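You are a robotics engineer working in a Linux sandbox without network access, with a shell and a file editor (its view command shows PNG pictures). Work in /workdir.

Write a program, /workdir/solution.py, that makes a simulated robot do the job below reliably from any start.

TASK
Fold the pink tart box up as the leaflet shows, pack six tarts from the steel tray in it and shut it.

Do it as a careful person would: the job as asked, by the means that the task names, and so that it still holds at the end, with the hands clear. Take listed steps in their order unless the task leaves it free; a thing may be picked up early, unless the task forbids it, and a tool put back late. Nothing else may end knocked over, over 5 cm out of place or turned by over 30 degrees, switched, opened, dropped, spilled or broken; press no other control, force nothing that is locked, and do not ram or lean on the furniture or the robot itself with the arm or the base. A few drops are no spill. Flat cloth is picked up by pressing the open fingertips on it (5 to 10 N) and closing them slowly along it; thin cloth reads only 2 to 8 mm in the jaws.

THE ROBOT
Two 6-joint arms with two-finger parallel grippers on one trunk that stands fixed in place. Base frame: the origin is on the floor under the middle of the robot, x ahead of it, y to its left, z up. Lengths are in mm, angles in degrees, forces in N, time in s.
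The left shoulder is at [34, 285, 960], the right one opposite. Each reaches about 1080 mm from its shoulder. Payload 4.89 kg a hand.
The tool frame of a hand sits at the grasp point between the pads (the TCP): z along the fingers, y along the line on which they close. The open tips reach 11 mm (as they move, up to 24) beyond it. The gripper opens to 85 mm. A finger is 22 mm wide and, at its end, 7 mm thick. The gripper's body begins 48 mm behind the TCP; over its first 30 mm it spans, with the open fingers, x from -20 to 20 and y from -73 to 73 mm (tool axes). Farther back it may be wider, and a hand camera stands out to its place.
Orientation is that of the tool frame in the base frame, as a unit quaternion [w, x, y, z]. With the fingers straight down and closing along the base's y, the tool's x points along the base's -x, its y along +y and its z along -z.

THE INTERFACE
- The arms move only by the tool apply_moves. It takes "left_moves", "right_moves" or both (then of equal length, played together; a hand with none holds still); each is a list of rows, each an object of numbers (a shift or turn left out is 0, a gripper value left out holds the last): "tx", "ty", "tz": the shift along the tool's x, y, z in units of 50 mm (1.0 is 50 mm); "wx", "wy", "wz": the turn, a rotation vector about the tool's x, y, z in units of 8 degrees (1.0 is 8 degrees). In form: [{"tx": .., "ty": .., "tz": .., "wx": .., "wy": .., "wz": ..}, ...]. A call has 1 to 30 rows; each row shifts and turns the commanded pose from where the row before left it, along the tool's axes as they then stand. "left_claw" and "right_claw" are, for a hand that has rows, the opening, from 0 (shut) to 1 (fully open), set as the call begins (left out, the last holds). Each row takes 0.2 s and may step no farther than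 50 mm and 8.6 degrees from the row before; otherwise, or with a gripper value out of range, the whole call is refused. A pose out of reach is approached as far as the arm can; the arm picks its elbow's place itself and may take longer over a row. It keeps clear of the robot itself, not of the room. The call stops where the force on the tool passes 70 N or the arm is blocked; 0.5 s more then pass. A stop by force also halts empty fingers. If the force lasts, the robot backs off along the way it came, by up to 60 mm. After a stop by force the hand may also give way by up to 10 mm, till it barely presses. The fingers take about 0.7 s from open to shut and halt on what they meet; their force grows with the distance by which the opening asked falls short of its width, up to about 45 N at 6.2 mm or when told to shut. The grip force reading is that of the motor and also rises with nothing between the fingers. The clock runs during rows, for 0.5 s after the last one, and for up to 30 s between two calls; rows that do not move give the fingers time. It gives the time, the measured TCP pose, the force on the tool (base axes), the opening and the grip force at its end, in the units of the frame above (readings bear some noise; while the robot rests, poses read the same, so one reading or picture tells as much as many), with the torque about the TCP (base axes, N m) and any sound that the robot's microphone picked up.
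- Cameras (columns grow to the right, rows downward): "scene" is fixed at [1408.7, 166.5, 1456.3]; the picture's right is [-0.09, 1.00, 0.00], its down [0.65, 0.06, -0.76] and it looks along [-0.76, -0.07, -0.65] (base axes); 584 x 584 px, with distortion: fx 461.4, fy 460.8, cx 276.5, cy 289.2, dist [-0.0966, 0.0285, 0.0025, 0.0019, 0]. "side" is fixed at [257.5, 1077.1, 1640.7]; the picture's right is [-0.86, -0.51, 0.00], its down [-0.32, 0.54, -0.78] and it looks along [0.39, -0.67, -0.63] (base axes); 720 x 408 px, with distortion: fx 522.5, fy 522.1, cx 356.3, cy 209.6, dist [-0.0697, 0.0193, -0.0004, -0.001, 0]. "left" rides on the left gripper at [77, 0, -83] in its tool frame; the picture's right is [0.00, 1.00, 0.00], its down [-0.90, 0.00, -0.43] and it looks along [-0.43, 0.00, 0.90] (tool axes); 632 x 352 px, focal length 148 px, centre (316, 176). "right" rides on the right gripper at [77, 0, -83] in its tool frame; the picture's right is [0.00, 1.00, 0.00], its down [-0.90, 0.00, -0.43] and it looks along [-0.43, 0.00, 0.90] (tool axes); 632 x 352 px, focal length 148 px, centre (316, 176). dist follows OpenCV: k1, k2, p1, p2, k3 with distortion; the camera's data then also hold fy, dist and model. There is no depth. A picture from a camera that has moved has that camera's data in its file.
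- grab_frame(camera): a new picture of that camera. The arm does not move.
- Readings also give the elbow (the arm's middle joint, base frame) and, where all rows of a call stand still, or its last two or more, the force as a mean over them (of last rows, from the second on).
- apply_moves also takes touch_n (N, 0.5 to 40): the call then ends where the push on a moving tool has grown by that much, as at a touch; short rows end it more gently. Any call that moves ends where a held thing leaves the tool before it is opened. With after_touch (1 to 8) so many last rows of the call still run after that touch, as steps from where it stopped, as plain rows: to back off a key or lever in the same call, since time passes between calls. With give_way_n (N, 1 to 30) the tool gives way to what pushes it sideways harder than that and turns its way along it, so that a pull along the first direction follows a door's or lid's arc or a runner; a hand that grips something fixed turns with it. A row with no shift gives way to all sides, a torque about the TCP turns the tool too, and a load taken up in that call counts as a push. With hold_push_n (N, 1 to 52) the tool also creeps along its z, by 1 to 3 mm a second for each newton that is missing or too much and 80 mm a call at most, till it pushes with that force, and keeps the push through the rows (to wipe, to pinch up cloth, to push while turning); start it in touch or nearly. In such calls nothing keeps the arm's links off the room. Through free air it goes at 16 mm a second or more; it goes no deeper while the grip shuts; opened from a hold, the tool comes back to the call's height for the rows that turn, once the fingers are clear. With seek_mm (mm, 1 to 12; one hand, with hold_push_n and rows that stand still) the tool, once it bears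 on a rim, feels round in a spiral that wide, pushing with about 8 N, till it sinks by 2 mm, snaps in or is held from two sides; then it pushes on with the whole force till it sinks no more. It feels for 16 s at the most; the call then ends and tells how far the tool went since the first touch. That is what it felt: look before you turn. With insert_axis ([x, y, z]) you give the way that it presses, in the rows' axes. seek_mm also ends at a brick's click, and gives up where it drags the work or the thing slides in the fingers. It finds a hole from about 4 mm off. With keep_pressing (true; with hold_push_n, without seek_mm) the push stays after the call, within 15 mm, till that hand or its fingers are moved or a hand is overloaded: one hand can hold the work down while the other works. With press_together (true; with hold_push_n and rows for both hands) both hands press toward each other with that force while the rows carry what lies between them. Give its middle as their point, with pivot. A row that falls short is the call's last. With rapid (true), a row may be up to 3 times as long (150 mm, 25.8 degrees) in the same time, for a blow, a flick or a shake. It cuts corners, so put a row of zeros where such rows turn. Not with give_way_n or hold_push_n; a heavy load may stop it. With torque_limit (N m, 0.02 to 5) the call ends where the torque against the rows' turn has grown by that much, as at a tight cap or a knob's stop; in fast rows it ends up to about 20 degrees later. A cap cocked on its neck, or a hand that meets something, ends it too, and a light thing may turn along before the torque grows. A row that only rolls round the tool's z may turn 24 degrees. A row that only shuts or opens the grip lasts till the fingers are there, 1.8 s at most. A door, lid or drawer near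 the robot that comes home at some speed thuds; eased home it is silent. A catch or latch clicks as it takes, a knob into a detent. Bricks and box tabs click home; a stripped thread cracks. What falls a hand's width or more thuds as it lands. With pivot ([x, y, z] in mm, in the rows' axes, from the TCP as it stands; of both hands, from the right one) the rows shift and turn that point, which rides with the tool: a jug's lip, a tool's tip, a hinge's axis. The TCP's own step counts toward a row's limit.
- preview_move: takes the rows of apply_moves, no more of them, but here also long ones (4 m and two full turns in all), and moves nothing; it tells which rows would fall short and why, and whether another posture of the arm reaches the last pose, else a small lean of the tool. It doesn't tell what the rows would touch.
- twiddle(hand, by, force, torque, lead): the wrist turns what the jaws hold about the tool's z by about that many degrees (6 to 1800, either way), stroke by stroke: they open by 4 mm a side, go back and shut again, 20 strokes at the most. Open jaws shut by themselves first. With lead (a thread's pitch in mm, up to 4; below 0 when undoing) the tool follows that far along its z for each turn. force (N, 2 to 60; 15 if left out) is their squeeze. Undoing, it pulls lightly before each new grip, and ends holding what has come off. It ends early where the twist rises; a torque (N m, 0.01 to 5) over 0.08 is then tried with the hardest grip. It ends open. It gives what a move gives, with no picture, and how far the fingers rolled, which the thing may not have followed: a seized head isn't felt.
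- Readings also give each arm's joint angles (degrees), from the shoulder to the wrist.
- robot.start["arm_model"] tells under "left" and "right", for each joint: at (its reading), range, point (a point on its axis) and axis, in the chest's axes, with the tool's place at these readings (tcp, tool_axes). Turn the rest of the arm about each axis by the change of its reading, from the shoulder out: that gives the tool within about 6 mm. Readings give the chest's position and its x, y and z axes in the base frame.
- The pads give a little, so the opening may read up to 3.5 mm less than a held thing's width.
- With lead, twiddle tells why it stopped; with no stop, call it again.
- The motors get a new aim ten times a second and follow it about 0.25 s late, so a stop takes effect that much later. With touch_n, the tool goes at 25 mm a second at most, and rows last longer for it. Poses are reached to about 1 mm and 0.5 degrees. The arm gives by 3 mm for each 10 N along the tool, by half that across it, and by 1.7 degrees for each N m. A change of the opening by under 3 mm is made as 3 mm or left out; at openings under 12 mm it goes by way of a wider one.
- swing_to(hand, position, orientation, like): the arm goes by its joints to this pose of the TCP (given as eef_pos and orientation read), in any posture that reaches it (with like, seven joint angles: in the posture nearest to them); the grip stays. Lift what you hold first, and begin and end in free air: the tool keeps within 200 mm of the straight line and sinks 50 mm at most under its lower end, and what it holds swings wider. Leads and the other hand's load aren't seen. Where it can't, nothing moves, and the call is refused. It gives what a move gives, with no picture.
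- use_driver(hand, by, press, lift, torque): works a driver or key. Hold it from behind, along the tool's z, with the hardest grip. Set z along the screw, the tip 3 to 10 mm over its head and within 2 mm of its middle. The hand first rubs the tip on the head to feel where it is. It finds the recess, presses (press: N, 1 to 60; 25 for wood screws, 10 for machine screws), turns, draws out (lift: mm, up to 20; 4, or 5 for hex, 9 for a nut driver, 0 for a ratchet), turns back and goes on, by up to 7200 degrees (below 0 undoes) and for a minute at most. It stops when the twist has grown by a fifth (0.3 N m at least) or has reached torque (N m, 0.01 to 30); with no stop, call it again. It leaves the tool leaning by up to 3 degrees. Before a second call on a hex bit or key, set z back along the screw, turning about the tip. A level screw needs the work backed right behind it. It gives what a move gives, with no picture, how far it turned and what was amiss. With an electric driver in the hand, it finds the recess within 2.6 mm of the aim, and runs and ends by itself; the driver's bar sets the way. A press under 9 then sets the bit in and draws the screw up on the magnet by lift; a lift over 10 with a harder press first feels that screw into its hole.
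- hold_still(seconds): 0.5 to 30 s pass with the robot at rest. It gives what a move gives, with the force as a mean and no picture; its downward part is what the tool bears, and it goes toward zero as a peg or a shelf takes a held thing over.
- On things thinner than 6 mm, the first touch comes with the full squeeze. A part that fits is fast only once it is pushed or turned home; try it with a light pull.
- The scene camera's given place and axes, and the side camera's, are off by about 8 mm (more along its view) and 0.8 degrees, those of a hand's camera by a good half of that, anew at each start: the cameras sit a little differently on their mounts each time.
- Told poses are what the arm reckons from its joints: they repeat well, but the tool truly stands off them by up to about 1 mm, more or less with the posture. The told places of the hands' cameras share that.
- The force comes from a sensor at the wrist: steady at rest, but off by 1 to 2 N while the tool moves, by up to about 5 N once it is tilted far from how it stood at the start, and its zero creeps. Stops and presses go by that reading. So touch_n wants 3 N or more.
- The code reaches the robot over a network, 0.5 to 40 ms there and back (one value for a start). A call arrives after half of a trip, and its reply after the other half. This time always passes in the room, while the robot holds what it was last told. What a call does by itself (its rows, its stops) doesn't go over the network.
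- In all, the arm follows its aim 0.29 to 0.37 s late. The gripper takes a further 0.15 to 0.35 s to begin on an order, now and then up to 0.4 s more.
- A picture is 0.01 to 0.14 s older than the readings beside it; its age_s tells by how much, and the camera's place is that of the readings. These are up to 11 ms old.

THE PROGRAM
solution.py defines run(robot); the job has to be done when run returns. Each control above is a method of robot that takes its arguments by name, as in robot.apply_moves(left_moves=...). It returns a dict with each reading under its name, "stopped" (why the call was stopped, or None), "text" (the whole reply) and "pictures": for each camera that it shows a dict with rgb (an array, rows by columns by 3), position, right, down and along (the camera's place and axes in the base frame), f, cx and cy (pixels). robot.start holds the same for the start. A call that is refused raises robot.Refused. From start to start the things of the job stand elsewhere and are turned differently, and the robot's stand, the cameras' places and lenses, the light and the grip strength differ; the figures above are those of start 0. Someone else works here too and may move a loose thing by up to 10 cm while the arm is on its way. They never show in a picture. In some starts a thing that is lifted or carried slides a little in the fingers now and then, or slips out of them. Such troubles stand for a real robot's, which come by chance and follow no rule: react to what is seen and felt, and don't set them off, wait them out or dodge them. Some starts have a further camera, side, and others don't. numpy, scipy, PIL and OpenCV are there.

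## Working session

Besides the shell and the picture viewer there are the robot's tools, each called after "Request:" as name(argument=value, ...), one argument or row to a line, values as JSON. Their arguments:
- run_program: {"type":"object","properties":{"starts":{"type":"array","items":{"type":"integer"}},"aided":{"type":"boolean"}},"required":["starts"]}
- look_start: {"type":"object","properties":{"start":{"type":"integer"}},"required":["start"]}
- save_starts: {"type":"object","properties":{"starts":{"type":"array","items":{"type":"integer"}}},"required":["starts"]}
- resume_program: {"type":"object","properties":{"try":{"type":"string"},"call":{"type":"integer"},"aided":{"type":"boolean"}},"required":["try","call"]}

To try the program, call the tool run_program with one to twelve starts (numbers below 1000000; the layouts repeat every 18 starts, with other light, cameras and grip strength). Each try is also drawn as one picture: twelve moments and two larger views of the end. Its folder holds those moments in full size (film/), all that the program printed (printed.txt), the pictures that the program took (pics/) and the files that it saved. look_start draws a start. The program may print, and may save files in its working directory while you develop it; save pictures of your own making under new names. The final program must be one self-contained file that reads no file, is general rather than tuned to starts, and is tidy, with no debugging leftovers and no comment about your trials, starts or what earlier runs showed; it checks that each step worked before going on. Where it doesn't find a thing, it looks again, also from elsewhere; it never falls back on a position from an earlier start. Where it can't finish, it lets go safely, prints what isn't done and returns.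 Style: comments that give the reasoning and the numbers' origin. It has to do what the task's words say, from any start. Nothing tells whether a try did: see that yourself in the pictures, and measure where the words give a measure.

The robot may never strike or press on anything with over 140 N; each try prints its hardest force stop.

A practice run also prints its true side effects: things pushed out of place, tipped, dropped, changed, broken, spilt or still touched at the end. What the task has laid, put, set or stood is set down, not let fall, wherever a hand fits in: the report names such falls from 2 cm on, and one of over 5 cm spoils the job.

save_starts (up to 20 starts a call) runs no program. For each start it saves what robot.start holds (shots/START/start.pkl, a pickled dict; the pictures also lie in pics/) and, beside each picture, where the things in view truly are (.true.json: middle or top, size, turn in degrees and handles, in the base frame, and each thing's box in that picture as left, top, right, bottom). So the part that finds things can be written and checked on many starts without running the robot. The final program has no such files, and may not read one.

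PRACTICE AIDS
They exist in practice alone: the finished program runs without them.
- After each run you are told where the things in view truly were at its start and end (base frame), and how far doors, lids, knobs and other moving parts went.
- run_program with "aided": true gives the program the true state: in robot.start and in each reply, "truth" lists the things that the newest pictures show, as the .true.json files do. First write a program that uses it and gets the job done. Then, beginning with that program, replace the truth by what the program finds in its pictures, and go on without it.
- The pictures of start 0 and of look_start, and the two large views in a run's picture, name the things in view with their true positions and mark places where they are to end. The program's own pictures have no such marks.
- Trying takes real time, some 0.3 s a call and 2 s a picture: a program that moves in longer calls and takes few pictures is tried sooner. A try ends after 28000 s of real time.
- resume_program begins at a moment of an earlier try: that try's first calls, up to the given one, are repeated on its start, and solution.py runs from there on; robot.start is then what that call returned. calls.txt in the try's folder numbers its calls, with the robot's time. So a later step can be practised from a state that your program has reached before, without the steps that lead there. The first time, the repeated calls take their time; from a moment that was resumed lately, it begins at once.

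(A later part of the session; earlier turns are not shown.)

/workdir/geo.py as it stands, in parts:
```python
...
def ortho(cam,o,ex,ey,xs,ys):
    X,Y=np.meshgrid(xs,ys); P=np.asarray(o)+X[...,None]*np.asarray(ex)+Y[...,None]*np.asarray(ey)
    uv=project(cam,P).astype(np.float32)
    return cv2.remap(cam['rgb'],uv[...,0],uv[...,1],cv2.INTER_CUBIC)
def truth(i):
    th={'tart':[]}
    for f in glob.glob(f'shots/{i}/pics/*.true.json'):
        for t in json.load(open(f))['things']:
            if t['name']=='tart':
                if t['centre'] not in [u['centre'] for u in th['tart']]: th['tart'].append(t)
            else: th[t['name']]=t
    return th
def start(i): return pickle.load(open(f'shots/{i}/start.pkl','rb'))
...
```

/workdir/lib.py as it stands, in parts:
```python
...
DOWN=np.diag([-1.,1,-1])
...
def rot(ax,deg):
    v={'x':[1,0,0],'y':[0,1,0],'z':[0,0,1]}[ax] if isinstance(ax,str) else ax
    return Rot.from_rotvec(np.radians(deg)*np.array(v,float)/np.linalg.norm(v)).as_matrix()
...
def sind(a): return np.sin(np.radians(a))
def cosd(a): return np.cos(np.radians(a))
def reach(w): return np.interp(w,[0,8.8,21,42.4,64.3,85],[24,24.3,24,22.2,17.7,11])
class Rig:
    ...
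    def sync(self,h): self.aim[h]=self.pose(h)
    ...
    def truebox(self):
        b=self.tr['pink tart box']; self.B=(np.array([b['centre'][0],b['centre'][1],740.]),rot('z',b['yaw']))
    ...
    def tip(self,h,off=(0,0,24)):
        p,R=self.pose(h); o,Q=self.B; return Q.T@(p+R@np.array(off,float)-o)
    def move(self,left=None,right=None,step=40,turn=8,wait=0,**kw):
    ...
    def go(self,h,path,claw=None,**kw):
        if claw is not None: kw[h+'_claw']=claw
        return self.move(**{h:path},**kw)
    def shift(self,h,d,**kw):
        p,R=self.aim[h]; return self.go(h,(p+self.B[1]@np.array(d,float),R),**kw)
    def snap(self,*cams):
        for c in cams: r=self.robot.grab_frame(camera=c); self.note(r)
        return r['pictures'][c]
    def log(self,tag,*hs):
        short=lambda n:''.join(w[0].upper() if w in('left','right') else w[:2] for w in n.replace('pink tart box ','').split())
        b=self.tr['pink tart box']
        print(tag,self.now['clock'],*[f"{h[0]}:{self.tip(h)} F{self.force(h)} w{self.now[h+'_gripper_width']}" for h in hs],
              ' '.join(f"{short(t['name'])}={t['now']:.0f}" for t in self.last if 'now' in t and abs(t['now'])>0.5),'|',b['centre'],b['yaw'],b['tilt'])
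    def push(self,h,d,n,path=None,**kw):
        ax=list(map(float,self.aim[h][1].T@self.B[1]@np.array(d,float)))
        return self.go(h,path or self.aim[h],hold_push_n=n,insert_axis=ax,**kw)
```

Request:
run_program(
  starts=[9],
  aided=true,
)

```text
start 9: the program ran to its end; ended at 74 s after 28 calls; force stops 0; side effects: tart box is still touched; picture: runs/015_start9/film.png
truly, at the start (base frame, mm): pink tart box middle [780.0, 136.0, 741.0], turned -10.0 degrees; tart middle [772.0, -214.0, 754.0], turned 85.0 degrees; pink tart box inside top [780.0, 138.0, 742.0], turned -10.0 degrees; tart middle [750.0, -138.0, 754.0], turned 131.0 degrees; tart middle [673.0, -160.0, 754.0], turned 108.0 degrees; tart middle [795.0, -290.0, 754.0], turned 39.0 degrees; tart middle [696.0, -236.0, 754.0], turned 62.0 degrees; tart middle [718.0, -312.0, 754.0], turned 16.0 degrees; pink tart box left front ear middle [637.0, 58.0, 741.0], turned to -0.0 degrees (shut 90.0, open 0.0); pink tart box left side middle [654.0, 158.0, 741.0], turned to 0.0 degrees (shut 90.0, open 0.0); pink tart box left back ear middle [672.0, 258.0, 741.0], turned to 0.0 degrees (shut 90.0, open 0.0); pink tart box front wall middle [762.0, 36.0, 741.0], turned to -0.0 degrees (shut 90.0, open 0.0); pink tart box wall top middle [757.0, 7.0, 741.0], turned to -0.0 degrees (shut 90.0, open 0.0); steel tray middle [734.0, -225.0, 746.0], turned 16.0 degrees; pink tart box inner wall middle [752.0, -21.0, 741.0], turned to -0.0 degrees (shut 90.0, open 0.0); pink tart box back wall middle [798.0, 237.0, 741.0], turned to -0.0 degrees (shut 90.0, open 0.0)
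truly, at the end (base frame, mm): pink tart box middle [786.0, 136.0, 741.0], turned -10.0 degrees; tart middle [772.0, -214.0, 754.0], turned 85.0 degrees; pink tart box inside top [787.0, 137.0, 742.0], turned -10.0 degrees; tart middle [750.0, -138.0, 754.0], turned 131.0 degrees; tart middle [673.0, -160.0, 754.0], turned 108.0 degrees; tart middle [795.0, -290.0, 754.0], turned 39.0 degrees; tart middle [696.0, -236.0, 754.0], turned 62.0 degrees; tart middle [718.0, -312.0, 754.0], turned 16.0 degrees; pink tart box left side middle [683.0, 154.0, 767.0], turned to 82.8 degrees (shut 90.0, open 0.0); pink tart box front wall middle [768.0, 35.0, 741.0], turned to 0.1 degrees (shut 90.0, open 0.0); pink tart box left front ear middle [654.0, 58.0, 766.0], turned to -25.0 degrees (shut 90.0, open 0.0); pink tart box left back ear middle [689.0, 253.0, 766.0], turned to -25.0 degrees (shut 90.0, open 0.0); pink tart box right side middle [912.0, 113.0, 741.0], turned to 0.1 degrees (shut 90.0, open 0.0); pink tart box wall top middle [763.0, 7.0, 741.0], turned to -0.0 degrees (shut 90.0, open 0.0); pink tart box back wall middle [804.0, 236.0, 741.0], turned to 0.0 degrees (shut 90.0, open 0.0); pink tart box right front ear middle [894.0, 13.0, 741.0], turned to 0.1 degrees (shut 90.0, open 0.0)
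truly, parts that move: pink tart box left front ear turns from 90 (shut) to 0 (open) degrees: -0 at the start, -47.9 to -0 on the way, -25 at the end; pink tart box left side turns from 90 (shut) to 0 (open) degrees: 0 at the start, 0 to 154.3 on the way, 82.8 at the end; pink tart box left back ear turns from 90 (shut) to 0 (open) degrees: 0 at the start, -47.8 to 0 on the way, -25 at the end; pink tart box front wall turns from 90 (shut) to 0 (open) degrees: -0 at the start, -0 to 0.1 on the way, 0.1 at the end; pink tart box wall top turns from 90 (shut) to 0 (open) degrees: -0 at the start, -0 to -0 on the way, -0 at the end; pink tart box inner wall turns from 90 (shut) to 0 (open) degrees: -0 at the start, -0 to -0 on the way, -0 at the end; pink tart box back wall turns from 90 (shut) to 0 (open) degrees: -0 at the start, -0 to 0.1 on the way, 0 at the end; pink tart box right side turns from 90 (shut) to 0 (open) degrees: 0 at the start, 0 to 0.1 on the way, 0.1 at the end
pin 9.7 r:[20.  -0.5  4.5] F[-8.1 -5.4 39.8] w0.0  | [780.0, 136.0, 741.0] -10.0 0
yaw 18.5 l:[-164.     0.7    1.6] F[-12.8   1.6   2. ] w29.4 Lsi=5 | [781.0, 136.0, 741.0] -10.0 0
x-102 27.7 l:[-111.2    0.6   24.1] F[-5.4 -0.5 -0.6] w30.1 Lsi=92 | [782.0, 136.0, 741.0] -10.0 0
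x-150 30.1 l:[-158.4    0.    14.4] F[-0.   0.6  0.8] w30.1 Lsi=46 | [782.0, 136.0, 741.0] -10.0 0
x-92 32.6 l:[-101.3    0.7   24.5] F[-4.8  0.6 -1. ] w30.1 Lsi=114 | [782.0, 136.0, 741.0] -10.0 0
x-150 35.1 l:[-157.7   -0.1   14.4] F[ 0.  -0.1  0.4] w30.1 Lsi=57 | [782.0, 136.0, 741.0] -10.0 0
x-80 37.9 l:[-88.6   0.7  24.8] F[-4.2  0.1  0.6] w30.1 Lsi=134 | [782.0, 136.0, 741.0] -10.0 0
x-150 40.6 l:[-157.6    0.1   13.9] F[-1.1  0.3  1.1] w30.1 Lsi=68 | [782.0, 136.0, 741.0] -10.0 0
x-70 43.6 l:[-81.1   0.1  22.5] F[-10.7  -0.3   4.9] w30.1 Lsi=144 Lfrea=-18 Lbaea=-18 | [782.0, 136.0, 741.0] -10.0 0
x-150 46.7 l:[-157.5    0.4   13.6] F[-0.   0.1  0.5] w30.1 Lsi=76 Lfrea=-5 Lbaea=-5 | [782.0, 136.0, 741.0] -10.0 0
x-60 50.0 l:[-71.3  -0.1  18.1] F[-14.   -0.2   9.2] w30.1 Lsi=154 Lfrea=-48 Lbaea=-48 | [787.0, 135.0, 741.0] -10.0 0
x-150 53.2 l:[-157.2    0.6   13.5] F[-0.3 -0.1  0.5] w30.1 Lsi=83 Lfrea=-25 Lbaea=-25 | [787.0, 135.0, 741.0] -10.0 0
wait 53.2 Lsi=83 Lfrea=-25 Lbaea=-25 | [787.0, 136.0, 741.0] -10.0 0
wait 53.2 Lsi=83 Lfrea=-25 Lbaea=-25 | [786.0, 136.0, 741.0] -10.0 0
```

```bash
cd /workdir
python3 -c "
from geo import *
from PIL import Image
ims=[]
xs=np.arange(-170,170,1/3); ys=np.arange(-200,330,1/3)
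for i,c in ((1,'scene'),(5,'scene')):
    s=start(i); b=truth(i)['pink tart box']; a=np.radians(b['yaw'])
    ex=np.array([np.cos(a),np.sin(a),0]); ey=np.array([-np.sin(a),np.cos(a),0])
    im=ortho(s['pictures'][c],[b['centre'][0],b['centre'][1],742],ey,ex,ys,xs)
    g=im.astype(float); 
    im=np.clip((g-g[400:600,500:700].mean((0,1)))*3+150,0,255).astype(np.uint8)
    ims.append(im)
im=ims[0].copy()
for v in range(-200,330,20):
    cv2.line(im,(int((v+200)*3),0),(int((v+200)*3),10),(255,255,255)); cv2.putText(im,str(v),(int((v+200)*3)-12,24),0,.4,(255,255,255))
for v in range(-160,170,20):
    cv2.line(im,(0,int((v+170)*3)),(10,int((v+170)*3)),(255,255,255)); cv2.putText(im,str(v),(12,int((v+170)*3)+4),0,.4,(255,255,255))
Image.fromarray(im).save('v/a.png')
"
```

```text
(no output)
```

View /workdir/v/a.png

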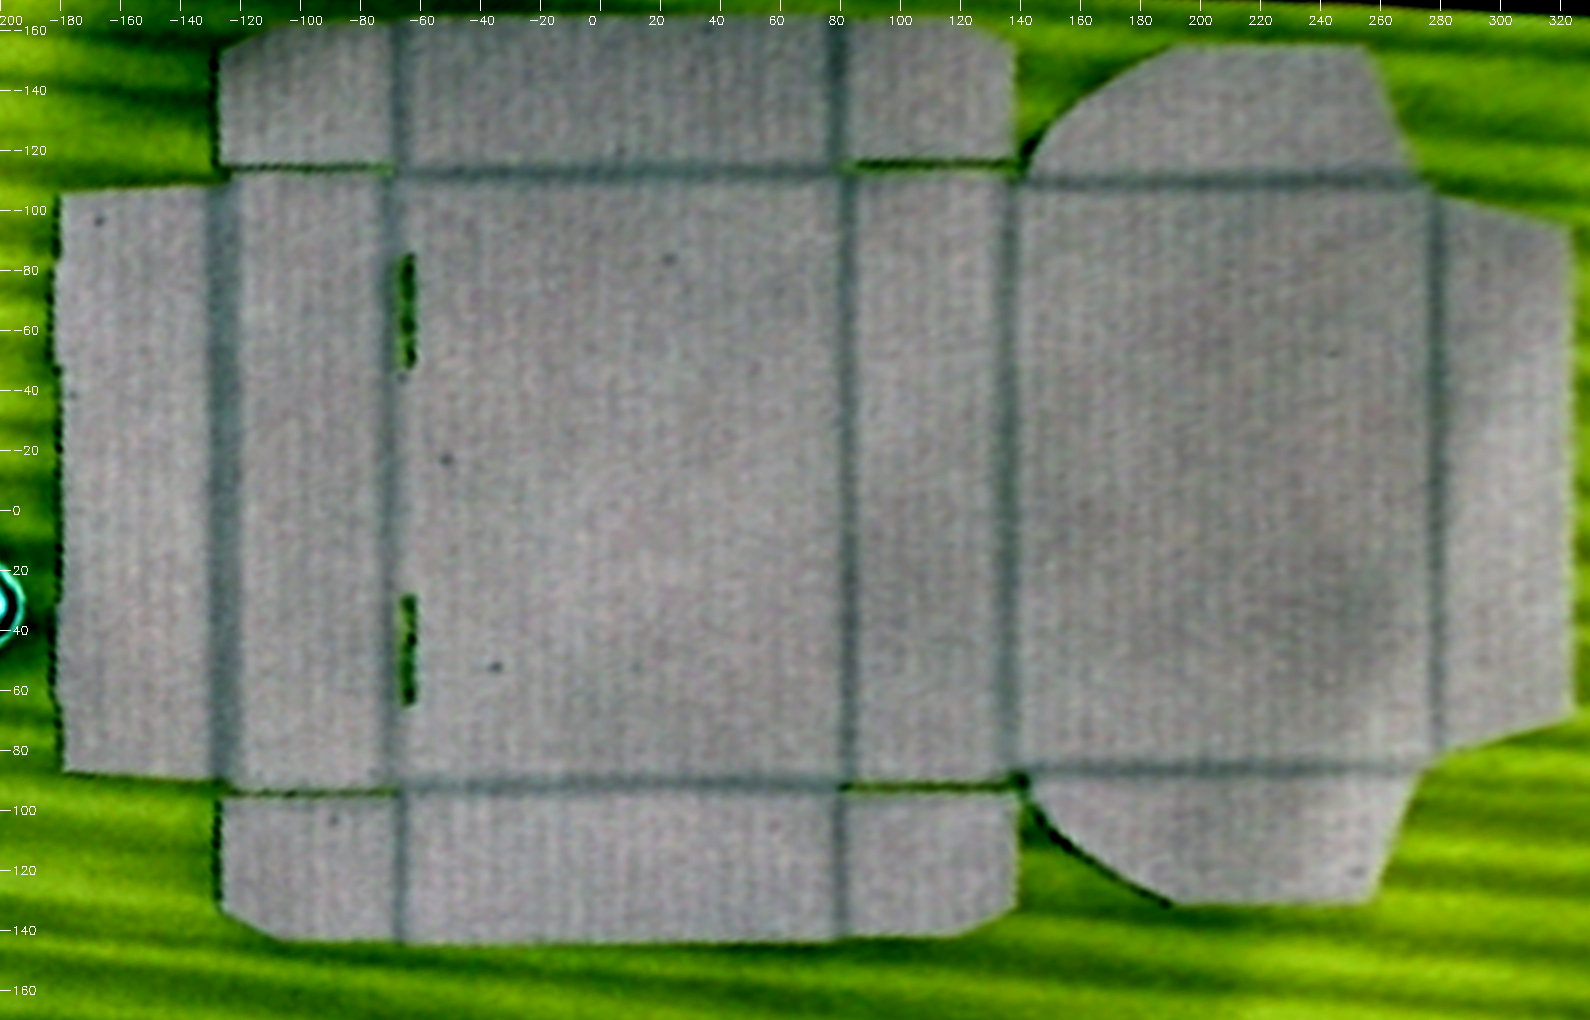

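```bash
cd /workdir
cat > steps.py <<'EOF'
def hand_R(yaw=0,lean=0):
    return rot('x',lean)@rot('z',yaw)@DOWN
def cur(r,h,off):
    p,Rw=r.aim[h]; return r.B[1].T@(p+Rw@np.array(off,float)-r.B[0])
def low_corner(R):
    pts=[np.array([a,b,24.]) for a in (-11,11) for b in (-7,7)]
    z=np.array([(R@p)[2] for p in pts]); return np.mean([p for p,q in zip(pts,z) if q<z.min()+.1],0)
def pin(r,h,xy,R,n=40):
    off=low_corner(R)
    r.go(h,r.at([*xy,7],R,off),claw=0)
    r.push(h,[0,0,-1],n,wait=3,keep_pressing=True); r.log('pin',h)
def rise(r,h,z):
    r.sync(h); r.shift(h,[0,0,z-r.tip(h)[2]])
class Flap:
    def __init__(s,hinge,heading,L,leads=False):
        s.o=np.array([*hinge,0.]); s.Q=rot('z',heading); s.L=L; s.sg=-1 if leads else 1
        s.R0=rot('z',180 if leads else 0)@DOWN; s.w=30
        s.A=np.array([-11*s.sg,22*s.sg,reach(30)]); s.M=s.A*[1,0,1]
    def at(s,r,p,R=np.eye(3),off=None):
        return r.at(s.o+s.Q@np.array(p,float),s.Q@R@s.R0,s.M if off is None else off)
    def cur(s,r,h,off): return s.Q.T@(cur(r,h,off)-s.o)
    def over(s,r,z=90): return s.at(r,[-s.L-5,22,z],rot('z',-3),s.A)
def lift(r,h,f,N=14):
    R=rot('z',-3); e=f.Q[:,0]; L=f.L
    r.go(h,f.at(r,[-L-5,22,5],R,f.A),claw=30/85)
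    r.shift(h,[0,0,-8],step=2,touch_n=3)
    r.shift(h,e*4+[0,0,-.5],step=4)
    r.push(h,e,N,wait=1,keep_pressing=True); r.log('push',h)
    a0=f.cur(r,h,f.A); W=44
    path=[f.at(r,a0+[0,0,W*sind(a)+.15*a],rot('x',a)@R,f.A) for a in (1,2,3.5,5,7)]
    a1=a0+[0,0,W*sind(7)+1.05]
    path+=[f.at(r,a1-[max(0,W*sind(y)),0,0],rot('x',7)@rot('z',y),f.A) for y in (-1,1,3)]
    p0,Rw=path[-1]
    path+=[(p0+r.B[1]@f.Q@np.array([L*(cosd(7)-cosd(a)),0,L*(sind(a)-sind(7))]),Rw) for a in (9,12,15,18,22,26,30,34,38)]
    r.push(h,e,N,path); r.log('lifted',h); r.sync(h)
def fold_side(r,h,f,peak=138):
    z=24; d=(z-1)*np.tan(np.radians(peak-91.7))
    r.go(h,[f.at(r,[-22,0,22]),f.at(r,[d,0,z])],step=10,wait=2); r.log('peak',h)
    r.go(h,[f.at(r,[0,0,30]),f.at(r,[-25,0,45]),f.at(r,[-35,0,90])],step=20); r.log('free',h)
def ear_R(sy): return hand_R(-90*sy)
def fold_ear(r,h,sx,sy):
    R=ear_R(sy); z=24
    P=lambda x,y,z=z: r.at([sx*x,sy*y,z],R)
    r.go(h,[P(148,116,90),P(148,116),P(108,116)],claw=0,step=25); r.log('ear0',h)
    r.go(h,[P(106,116)]*3+[P(105,100),P(105,84)],claw=54/85,step=8); r.log('ear1',h)
    r.go(h,[P(105,48)],step=8); r.log('ear2',h)
    r.go(h,[P(102,46)]*5,claw=5/85); r.log('ear3',h)
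    r.go(h,[P(102,46)]*3+[P(104,46,40),P(104,46,100)],claw=30/85,step=20); r.log('ear4',h)
EOF
cat > e.py <<'EOF'
def run(robot):
    r=Rig(robot); r.truebox()
    R=hand_R(0)
    r.move(left=r.at([-160,150,200],R),right=r.at([0,-20,60],R),left_claw=30/85,right_claw=1)
    r.go('right',r.at([0,0,7],R,(0,0,11)))
    r.push('right',[0,0,-1],12,wait=2); r.log('drag0','right')
    r.push('right',[0,0,-1],12,r.at([-12,25,1],hand_R(10),(0,0,11)),step=5,turn=2); r.log('drag1','right')
    r.sync('right'); r.go('right',r.at([0,0,60],R),claw=0); r.truebox()
    near=Flap((-101,10),0,53); far=Flap((101,10),180,53,True)
    r.move(left=near.over(r),right=r.at([20,-20,60],hand_R(0,40)))
    pin(r,'right',(20,-20),hand_R(0,40))
    lift(r,'left',near); fold_side(r,'left',near); r.truebox()
    rise(r,'right',20); pin(r,'right',(-20,-40),hand_R(0,40))
    r.go('left',[near.over(r,110),r.at([0,100,110],R),far.over(r,110)])
    lift(r,'left',far); fold_side(r,'left',far); r.truebox()
    r.snap('side')
    fold_ear(r,'left',1,1); fold_ear(r,'left',-1,1); r.snap('side')
    rise(r,'right',20); r.truebox()
    r.move(left=r.at([0,60,100],hand_R(0,-40)),right=r.at([-148,-116,100],ear_R(-1)))
    pin(r,'left',(0,30),hand_R(0,-40),25)
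    fold_ear(r,'right',-1,-1); fold_ear(r,'right',1,-1); r.snap('side','scene')
EOF
cat lib.py steps.py e.py > solution.py; python3 -m py_compile solution.py
```

```text
(no output)
```

Request:
run_program(
  starts=[9],
  aided=true,
)

```text
start 9: the program ran to its end; ended at 104 s after 54 calls; force stops 0; side effects: tart box is still touched; picture: runs/016_start9/film.png
truly, at the start (base frame, mm): pink tart box middle [780.0, 136.0, 741.0], turned -10.0 degrees; tart middle [772.0, -214.0, 754.0], turned 85.0 degrees; pink tart box inside top [780.0, 138.0, 742.0], turned -10.0 degrees; tart middle [750.0, -138.0, 754.0], turned 131.0 degrees; tart middle [673.0, -160.0, 754.0], turned 108.0 degrees; tart middle [795.0, -290.0, 754.0], turned 39.0 degrees; tart middle [696.0, -236.0, 754.0], turned 62.0 degrees; tart middle [718.0, -312.0, 754.0], turned 16.0 degrees; pink tart box left front ear middle [637.0, 58.0, 741.0], turned to -0.0 degrees (shut 90.0, open 0.0); pink tart box left side middle [654.0, 158.0, 741.0], turned to 0.0 degrees (shut 90.0, open 0.0); pink tart box left back ear middle [672.0, 258.0, 741.0], turned to 0.0 degrees (shut 90.0, open 0.0); pink tart box front wall middle [762.0, 36.0, 741.0], turned to -0.0 degrees (shut 90.0, open 0.0); pink tart box wall top middle [757.0, 7.0, 741.0], turned to -0.0 degrees (shut 90.0, open 0.0); steel tray middle [734.0, -225.0, 746.0], turned 16.0 degrees; pink tart box inner wall middle [752.0, -21.0, 741.0], turned to -0.0 degrees (shut 90.0, open 0.0); pink tart box back wall middle [798.0, 237.0, 741.0], turned to -0.0 degrees (shut 90.0, open 0.0)
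truly, at the end (base frame, mm): pink tart box middle [730.0, 137.0, 741.0], turned -7.0 degrees; tart middle [772.0, -214.0, 754.0], turned 85.0 degrees; pink tart box inside top [730.0, 138.0, 742.0], turned -7.0 degrees; tart middle [750.0, -138.0, 754.0], turned 131.0 degrees; tart middle [673.0, -160.0, 754.0], turned 108.0 degrees; tart middle [795.0, -290.0, 754.0], turned 39.0 degrees; tart middle [696.0, -236.0, 754.0], turned 62.0 degrees; tart middle [718.0, -312.0, 754.0], turned 16.0 degrees; pink tart box back wall middle [742.0, 238.0, 741.0], turned to 0.0 degrees (shut 90.0, open 0.0); pink tart box left back ear middle [655.0, 216.0, 776.0], turned to 95.7 degrees (shut 90.0, open 0.0); pink tart box right front ear middle [844.0, 21.0, 746.0], turned to -0.0 degrees (shut 90.0, open 0.0); pink tart box left side middle [621.0, 150.0, 766.0], turned to 70.1 degrees (shut 90.0, open 0.0); pink tart box right side middle [856.0, 122.0, 746.0], turned to 10.0 degrees (shut 90.0, open 0.0); pink tart box right back ear middle [868.0, 223.0, 746.0], turned to 0.1 degrees (shut 90.0, open 0.0); pink tart box left front ear middle [640.0, 75.0, 776.0], turned to 90.9 degrees (shut 90.0, open 0.0); pink tart box front wall middle [718.0, 35.0, 741.0], turned to 0.1 degrees (shut 90.0, open 0.0)
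truly, parts that move: pink tart box left front ear turns from 90 (shut) to 0 (open) degrees: -0 at the start, -1.3 to 172 on the way, 90.9 at the end; pink tart box left side turns from 90 (shut) to 0 (open) degrees: 0 at the start, 0 to 136.3 on the way, 70.1 at the end; pink tart box left back ear turns from 90 (shut) to 0 (open) degrees: 0 at the start, -1.4 to 172 on the way, 95.7 at the end; pink tart box front wall turns from 90 (shut) to 0 (open) degrees: -0 at the start, -0 to 0.1 on the way, 0.1 at the end; pink tart box wall top turns from 90 (shut) to 0 (open) degrees: -0 at the start, -0 to -0 on the way, -0 at the end; pink tart box inner wall turns from 90 (shut) to 0 (open) degrees: -0 at the start, -0 to -0 on the way, 0 at the end; pink tart box back wall turns from 90 (shut) to 0 (open) degrees: -0 at the start, -0 to -0 on the way, 0 at the end; pink tart box right side turns from 90 (shut) to 0 (open) degrees: 0 at the start, 0 to 31.4 on the way, 10 at the end
 141.0, 741.0] -7.0 0
free 49.6 l:[144.3   9.4  87.7] F[-0.8  0.4  0. ] w30.1 Rsi=10 Lsi=69 | [740.0, 141.0, 741.0] -7.0 0
ear0 53.8 l:[104.8 114.6  22.7] F[0.  0.5 0.9] w0.0 Rsi=10 | [740.0, 141.0, 741.0] -7.0 0
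ear1 56.0 l:[102.3  82.6  23. ] F[-0.   0.2  0.5] w54.2 Rsi=10 | [740.0, 141.0, 741.0] -7.0 0
ear2 57.7 l:[102.4  46.7  23.6] F[-0.7  0.7  0.8] w54.2 Rsi=10 Lsi=69 | [740.0, 141.0, 741.0] -7.0 0
ear3 59.4 l:[99.1 44.5 24. ] F[-0.5  0.6  0.2] w4.3 Rsi=10 Lsi=69 | [740.0, 141.0, 741.0] -7.0 0
ear4 61.8 l:[102.1  44.8  98.9] F[-0.2  0.2  0.4] w30.4 Rsi=10 Lsi=69 | [740.0, 141.0, 741.0] -7.0 0
ear0 65.7 l:[-110.7  114.1   25.2] F[-1.3  0.1  0.8] w0.0 Lbaea=11 Rsi=10 Lsi=88 | [740.0, 141.0, 741.0] -7.0 0
ear1 67.9 l:[-108.1   82.2   25.2] F[-0.2  1.9  0.9] w54.2 Lbaea=96 Lsi=80 Rsi=10 | [740.0, 141.0, 741.0] -7.0 0
ear2 69.6 l:[-107.9   46.4   25. ] F[-0.4  0.7  0.6] w54.9 Lbaea=141 Lsi=68 Rsi=10 | [740.0, 141.0, 741.0] -7.0 0
ear3 71.9 l:[-101.4   44.    25.7] F[ 7.8 -1.1  0.7] w8.7 Lbaea=172 Lsi=87 Rsi=10 | [739.0, 141.0, 741.0] -7.0 0
ear4 75.4 l:[-106.    44.4  101. ] F[-0.8 -0.2  0. ] w30.4 Lbaea=96 Lsi=68 Rsi=10 | [739.0, 141.0, 741.0] -7.0 0
pin 83.2 l:[-3.1 22.4  4.2] F[-6.3 -1.6 23.3] w0.0 Lfrea=-1 Lbaea=96 Lsi=68 Rsi=10 | [728.0, 137.0, 741.0] -7.0 0
ear0 85.1 r:[-110.9 -114.3   11.9] F[-2.6  1.7 12.8] w0.0 Lfrea=30 Lbaea=96 Lsi=92 Rsi=10 | [729.0, 137.0, 741.0] -7.0 0
ear1 88.2 r:[-107.9  -84.5    4.7] F[-0.8 -1.   0.5] w53.9 Lfrea=105 Lsi=85 Lbaea=96 Rsi=10 | [729.0, 137.0, 741.0] -7.0 0
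ear2 89.9 r:[-108.1  -49.     3.6] F[-0.4 -0.9  0.2] w53.9 Lfrea=141 Lsi=68 Lbaea=96 Rsi=10 | [729.0, 137.0, 741.0] -7.0 0
ear3 91.5 r:[-106.7  -46.1    3.1] F[-3.7  0.3  0. ] w8.7 Lfrea=172 Lsi=91 Lbaea=96 Rsi=10 | [730.0, 137.0, 741.0] -7.0 0
ear4 94.0 r:[-106.   -45.3   79.6] F[-0.4 -0.5 -0.2] w29.4 Lfrea=92 Lsi=70 Lbaea=96 Rsi=10 | [730.0, 137.0, 741.0] -7.0 0
ear0 96.9 r:[ 140.4 -115.8   67.2] F[-0.4  0.1  0.4] w0.0 Lbaea=96 Lsi=70 Rsi=10 Lfrea=91 | [730.0, 137.0, 741.0] -7.0 0
ear1 98.8 r:[ 136.4 -106.3   66.4] F[-0.5 -1.   0.2] w54.2 Lbaea=96 Lsi=70 Rsi=10 Lfrea=91 | [730.0, 137.0, 741.0] -7.0 0
ear2 99.8 r:[ 134.6 -100.6   65.9] F[-0.6 -0.5  0. ] w54.2 Lbaea=96 Lsi=70 Rsi=10 Lfrea=91 | [730.0, 137.0, 741.0] -7.0 0
ear3 102.1 r:[131.7 -98.7  66. ] F[-0.3 -0.5  0.4] w5.3 Lbaea=96 Lsi=70 Rsi=10 Lfrea=91 | [730.0, 137.0, 741.0] -7.0 0
ear4 104.4 r:[132.7 -99.5  81.8] F[-0.5 -0.2 -0.1] w30.4 Lbaea=96 Lsi=70 Rsi=10 Lfrea=91 | [730.0, 137.0, 741.0] -7.0 0
```

```bash
cd /workdir; echo ------; cat lib.py; echo ------; cat steps.py; echo ------; cat e.py
```

```text
------
import numpy as np, cv2, time
from scipy.spatial.transform import Rotation as Rot
np.set_printoptions(precision=1,suppress=True,linewidth=200)
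DOWN=np.diag([-1.,1,-1])
HANDS=('left','right')
def rot(ax,deg):
    v={'x':[1,0,0],'y':[0,1,0],'z':[0,0,1]}[ax] if isinstance(ax,str) else ax
    return Rot.from_rotvec(np.radians(deg)*np.array(v,float)/np.linalg.norm(v)).as_matrix()
def quat_R(q): return Rot.from_quat([q[1],q[2],q[3],q[0]]).as_matrix()
def sind(a): return np.sin(np.radians(a))
def cosd(a): return np.cos(np.radians(a))
def reach(w): return np.interp(w,[0,8.8,21,42.4,64.3,85],[24,24.3,24,22.2,17.7,11])
class Rig:
    def __init__(self,robot):
        self.robot=robot; self.now=robot.start; self.aim={}
        for h in HANDS: self.sync(h)
        self.B=(np.zeros(3),np.eye(3)); self.tr={}
        self.note(robot.start)
    def note(self,r):
        for t in r.get('truth',[]): self.tr[t['name'].replace('pink tart box ','')]=t
        self.last=r.get('truth',[])
    def pose(self,h): return np.array(self.now[h+'_eef_pos']),quat_R(self.now[h+'_orientation'])
    def sync(self,h): self.aim[h]=self.pose(h)
    def force(self,h): return self.B[1].T@np.array(self.now[h+'_contact_force'])
    def truebox(self):
        b=self.tr['pink tart box']; self.B=(np.array([b['centre'][0],b['centre'][1],740.]),rot('z',b['yaw']))
    def at(self,p,R,off=(0,0,24)):
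        o,Q=self.B; return o+Q@(np.array(p,float)-R@np.array(off,float)),Q@R
    def tip(self,h,off=(0,0,24)):
        p,R=self.pose(h); o,Q=self.B; return Q.T@(p+R@np.array(off,float)-o)
    def move(self,left=None,right=None,step=40,turn=8,wait=0,**kw):
        paths={h:(w if isinstance(w,list) else [w]) for h,w in (('left',left),('right',right)) if w is not None}
        n=max(map(len,paths.values()))
        rows={h:[] for h in paths}; ends={h:[] for h in paths}; cur={h:self.aim[h] for h in paths}
        for k in range(n):
            tgt={h:w[min(k,len(w)-1)] for h,w in paths.items()}
            rv={h:Rot.from_matrix(cur[h][1].T@tgt[h][1]).as_rotvec() for h in paths}
            m=max(1,int(np.ceil(max(max(np.linalg.norm(tgt[h][0]-cur[h][0])/step,np.degrees(np.linalg.norm(rv[h]))/turn) for h in paths)-1e-6)))
            for h in paths:
                p,R=cur[h]; d=(tgt[h][0]-p)/m
                for j in range(m):
                    t=R.T@d/50; w=np.degrees(rv[h])/m/8
                    rows[h].append(dict(zip(('tx','ty','tz','wx','wy','wz'),map(float,np.r_[t,w]))))
                    R=R@Rot.from_rotvec(rv[h]/m).as_matrix(); p=p+d; ends[h].append((p,R))
                cur[h]=(p,R)
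        for h in paths: rows[h]+=[{}]*wait; ends[h]+=[cur[h]]*wait
        total=len(next(iter(rows.values())))
        for k in range(0,total,30):
            self.now=self.robot.apply_moves(**{h+'_moves':rows[h][k:k+30] for h in paths},**kw); self.note(self.now)
            msg=self.now['text'].split('clock')[0].strip()
            if msg and 'as much as was asked' not in msg: print('!!',self.now['clock'],msg[:300])
            if self.now['stopped'] or 'stopped' in msg:
                for h in paths: self.sync(h)
                return False
            for h in paths: self.aim[h]=ends[h][k:k+30][-1]
        return True
    def go(self,h,path,claw=None,**kw):
        if claw is not None: kw[h+'_claw']=claw
        return self.move(**{h:path},**kw)
    def shift(self,h,d,**kw):
        p,R=self.aim[h]; return self.go(h,(p+self.B[1]@np.array(d,float),R),**kw)
    def snap(self,*cams):
        for c in cams: r=self.robot.grab_frame(camera=c); self.note(r)
        return r['pictures'][c]
    def log(self,tag,*hs):
        short=lambda n:''.join(w[0].upper() if w in('left','right') else w[:2] for w in n.replace('pink tart box ','').split())
        b=self.tr['pink tart box']
        print(tag,self.now['clock'],*[f"{h[0]}:{self.tip(h)} F{self.force(h)} w{self.now[h+'_gripper_width']}" for h in hs],
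              ' '.join(f"{short(t['name'])}={t['now']:.0f}" for t in self.last if 'now' in t and abs(t['now'])>0.5),'|',b['centre'],b['yaw'],b['tilt'])
    def push(self,h,d,n,path=None,**kw):
        ax=list(map(float,self.aim[h][1].T@self.B[1]@np.array(d,float)))
        return self.go(h,path or self.aim[h],hold_push_n=n,insert_axis=ax,**kw)
------
def hand_R(yaw=0,lean=0):
    return rot('x',lean)@rot('z',yaw)@DOWN
def cur(r,h,off):
    p,Rw=r.aim[h]; return r.B[1].T@(p+Rw@np.array(off,float)-r.B[0])
def low_corner(R):
    pts=[np.array([a,b,24.]) for a in (-11,11) for b in (-7,7)]
    z=np.array([(R@p)[2] for p in pts]); return np.mean([p for p,q in zip(pts,z) if q<z.min()+.1],0)
def pin(r,h,xy,R,n=40):
    off=low_corner(R)
    r.go(h,r.at([*xy,7],R,off),claw=0)
    r.push(h,[0,0,-1],n,wait=3,keep_pressing=True); r.log('pin',h)
def rise(r,h,z):
    r.sync(h); r.shift(h,[0,0,z-r.tip(h)[2]])
class Flap:
    def __init__(s,hinge,heading,L,leads=False):
        s.o=np.array([*hinge,0.]); s.Q=rot('z',heading); s.L=L; s.sg=-1 if leads else 1
        s.R0=rot('z',180 if leads else 0)@DOWN; s.w=30
        s.A=np.array([-11*s.sg,22*s.sg,reach(30)]); s.M=s.A*[1,0,1]
    def at(s,r,p,R=np.eye(3),off=None):
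        return r.at(s.o+s.Q@np.array(p,float),s.Q@R@s.R0,s.M if off is None else off)
    def cur(s,r,h,off): return s.Q.T@(cur(r,h,off)-s.o)
    def over(s,r,z=90): return s.at(r,[-s.L-5,22,z],rot('z',-3),s.A)
def lift(r,h,f,N=14):
    R=rot('z',-3); e=f.Q[:,0]; L=f.L
    r.go(h,f.at(r,[-L-5,22,5],R,f.A),claw=30/85)
    r.shift(h,[0,0,-8],step=2,touch_n=3)
    r.shift(h,e*4+[0,0,-.5],step=4)
    r.push(h,e,N,wait=1,keep_pressing=True); r.log('push',h)
    a0=f.cur(r,h,f.A); W=44
    path=[f.at(r,a0+[0,0,W*sind(a)+.15*a],rot('x',a)@R,f.A) for a in (1,2,3.5,5,7)]
    a1=a0+[0,0,W*sind(7)+1.05]
    path+=[f.at(r,a1-[max(0,W*sind(y)),0,0],rot('x',7)@rot('z',y),f.A) for y in (-1,1,3)]
    p0,Rw=path[-1]
    path+=[(p0+r.B[1]@f.Q@np.array([L*(cosd(7)-cosd(a)),0,L*(sind(a)-sind(7))]),Rw) for a in (9,12,15,18,22,26,30,34,38)]
    r.push(h,e,N,path); r.log('lifted',h); r.sync(h)
def fold_side(r,h,f,peak=138):
    z=24; d=(z-1)*np.tan(np.radians(peak-91.7))
    r.go(h,[f.at(r,[-22,0,22]),f.at(r,[d,0,z])],step=10,wait=2); r.log('peak',h)
    r.go(h,[f.at(r,[0,0,30]),f.at(r,[-25,0,45]),f.at(r,[-35,0,90])],step=20); r.log('free',h)
def ear_R(sy): return hand_R(-90*sy)
def fold_ear(r,h,sx,sy):
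    R=ear_R(sy); z=24
    P=lambda x,y,z=z: r.at([sx*x,sy*y,z],R)
    r.go(h,[P(148,116,90),P(148,116),P(108,116)],claw=0,step=25); r.log('ear0',h)
    r.go(h,[P(106,116)]*3+[P(105,100),P(105,84)],claw=54/85,step=8); r.log('ear1',h)
    r.go(h,[P(105,48)],step=8); r.log('ear2',h)
    r.go(h,[P(102,46)]*5,claw=5/85); r.log('ear3',h)
    r.go(h,[P(102,46)]*3+[P(104,46,40),P(104,46,100)],claw=30/85,step=20); r.log('ear4',h)
------
def run(robot):
    r=Rig(robot); r.truebox()
    R=hand_R(0)
    r.move(left=r.at([-160,150,200],R),right=r.at([0,-20,60],R),left_claw=30/85,right_claw=1)
    r.go('right',r.at([0,0,7],R,(0,0,11)))
    r.push('right',[0,0,-1],12,wait=2); r.log('drag0','right')
    r.push('right',[0,0,-1],12,r.at([-12,25,1],hand_R(10),(0,0,11)),step=5,turn=2); r.log('drag1','right')
    r.sync('right'); r.go('right',r.at([0,0,60],R),claw=0); r.truebox()
    near=Flap((-101,10),0,53); far=Flap((101,10),180,53,True)
    r.move(left=near.over(r),right=r.at([20,-20,60],hand_R(0,40)))
    pin(r,'right',(20,-20),hand_R(0,40))
    lift(r,'left',near); fold_side(r,'left',near); r.truebox()
    rise(r,'right',20); pin(r,'right',(-20,-40),hand_R(0,40))
    r.go('left',[near.over(r,110),r.at([0,100,110],R),far.over(r,110)])
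    lift(r,'left',far); fold_side(r,'left',far); r.truebox()
    r.snap('side')
    fold_ear(r,'left',1,1); fold_ear(r,'left',-1,1); r.snap('side')
    rise(r,'right',20); r.truebox()
    r.move(left=r.at([0,60,100],hand_R(0,-40)),right=r.at([-148,-116,100],ear_R(-1)))
    pin(r,'left',(0,30),hand_R(0,-40),25)
    fold_ear(r,'right',-1,-1); fold_ear(r,'right',1,-1); r.snap('side','scene')
```

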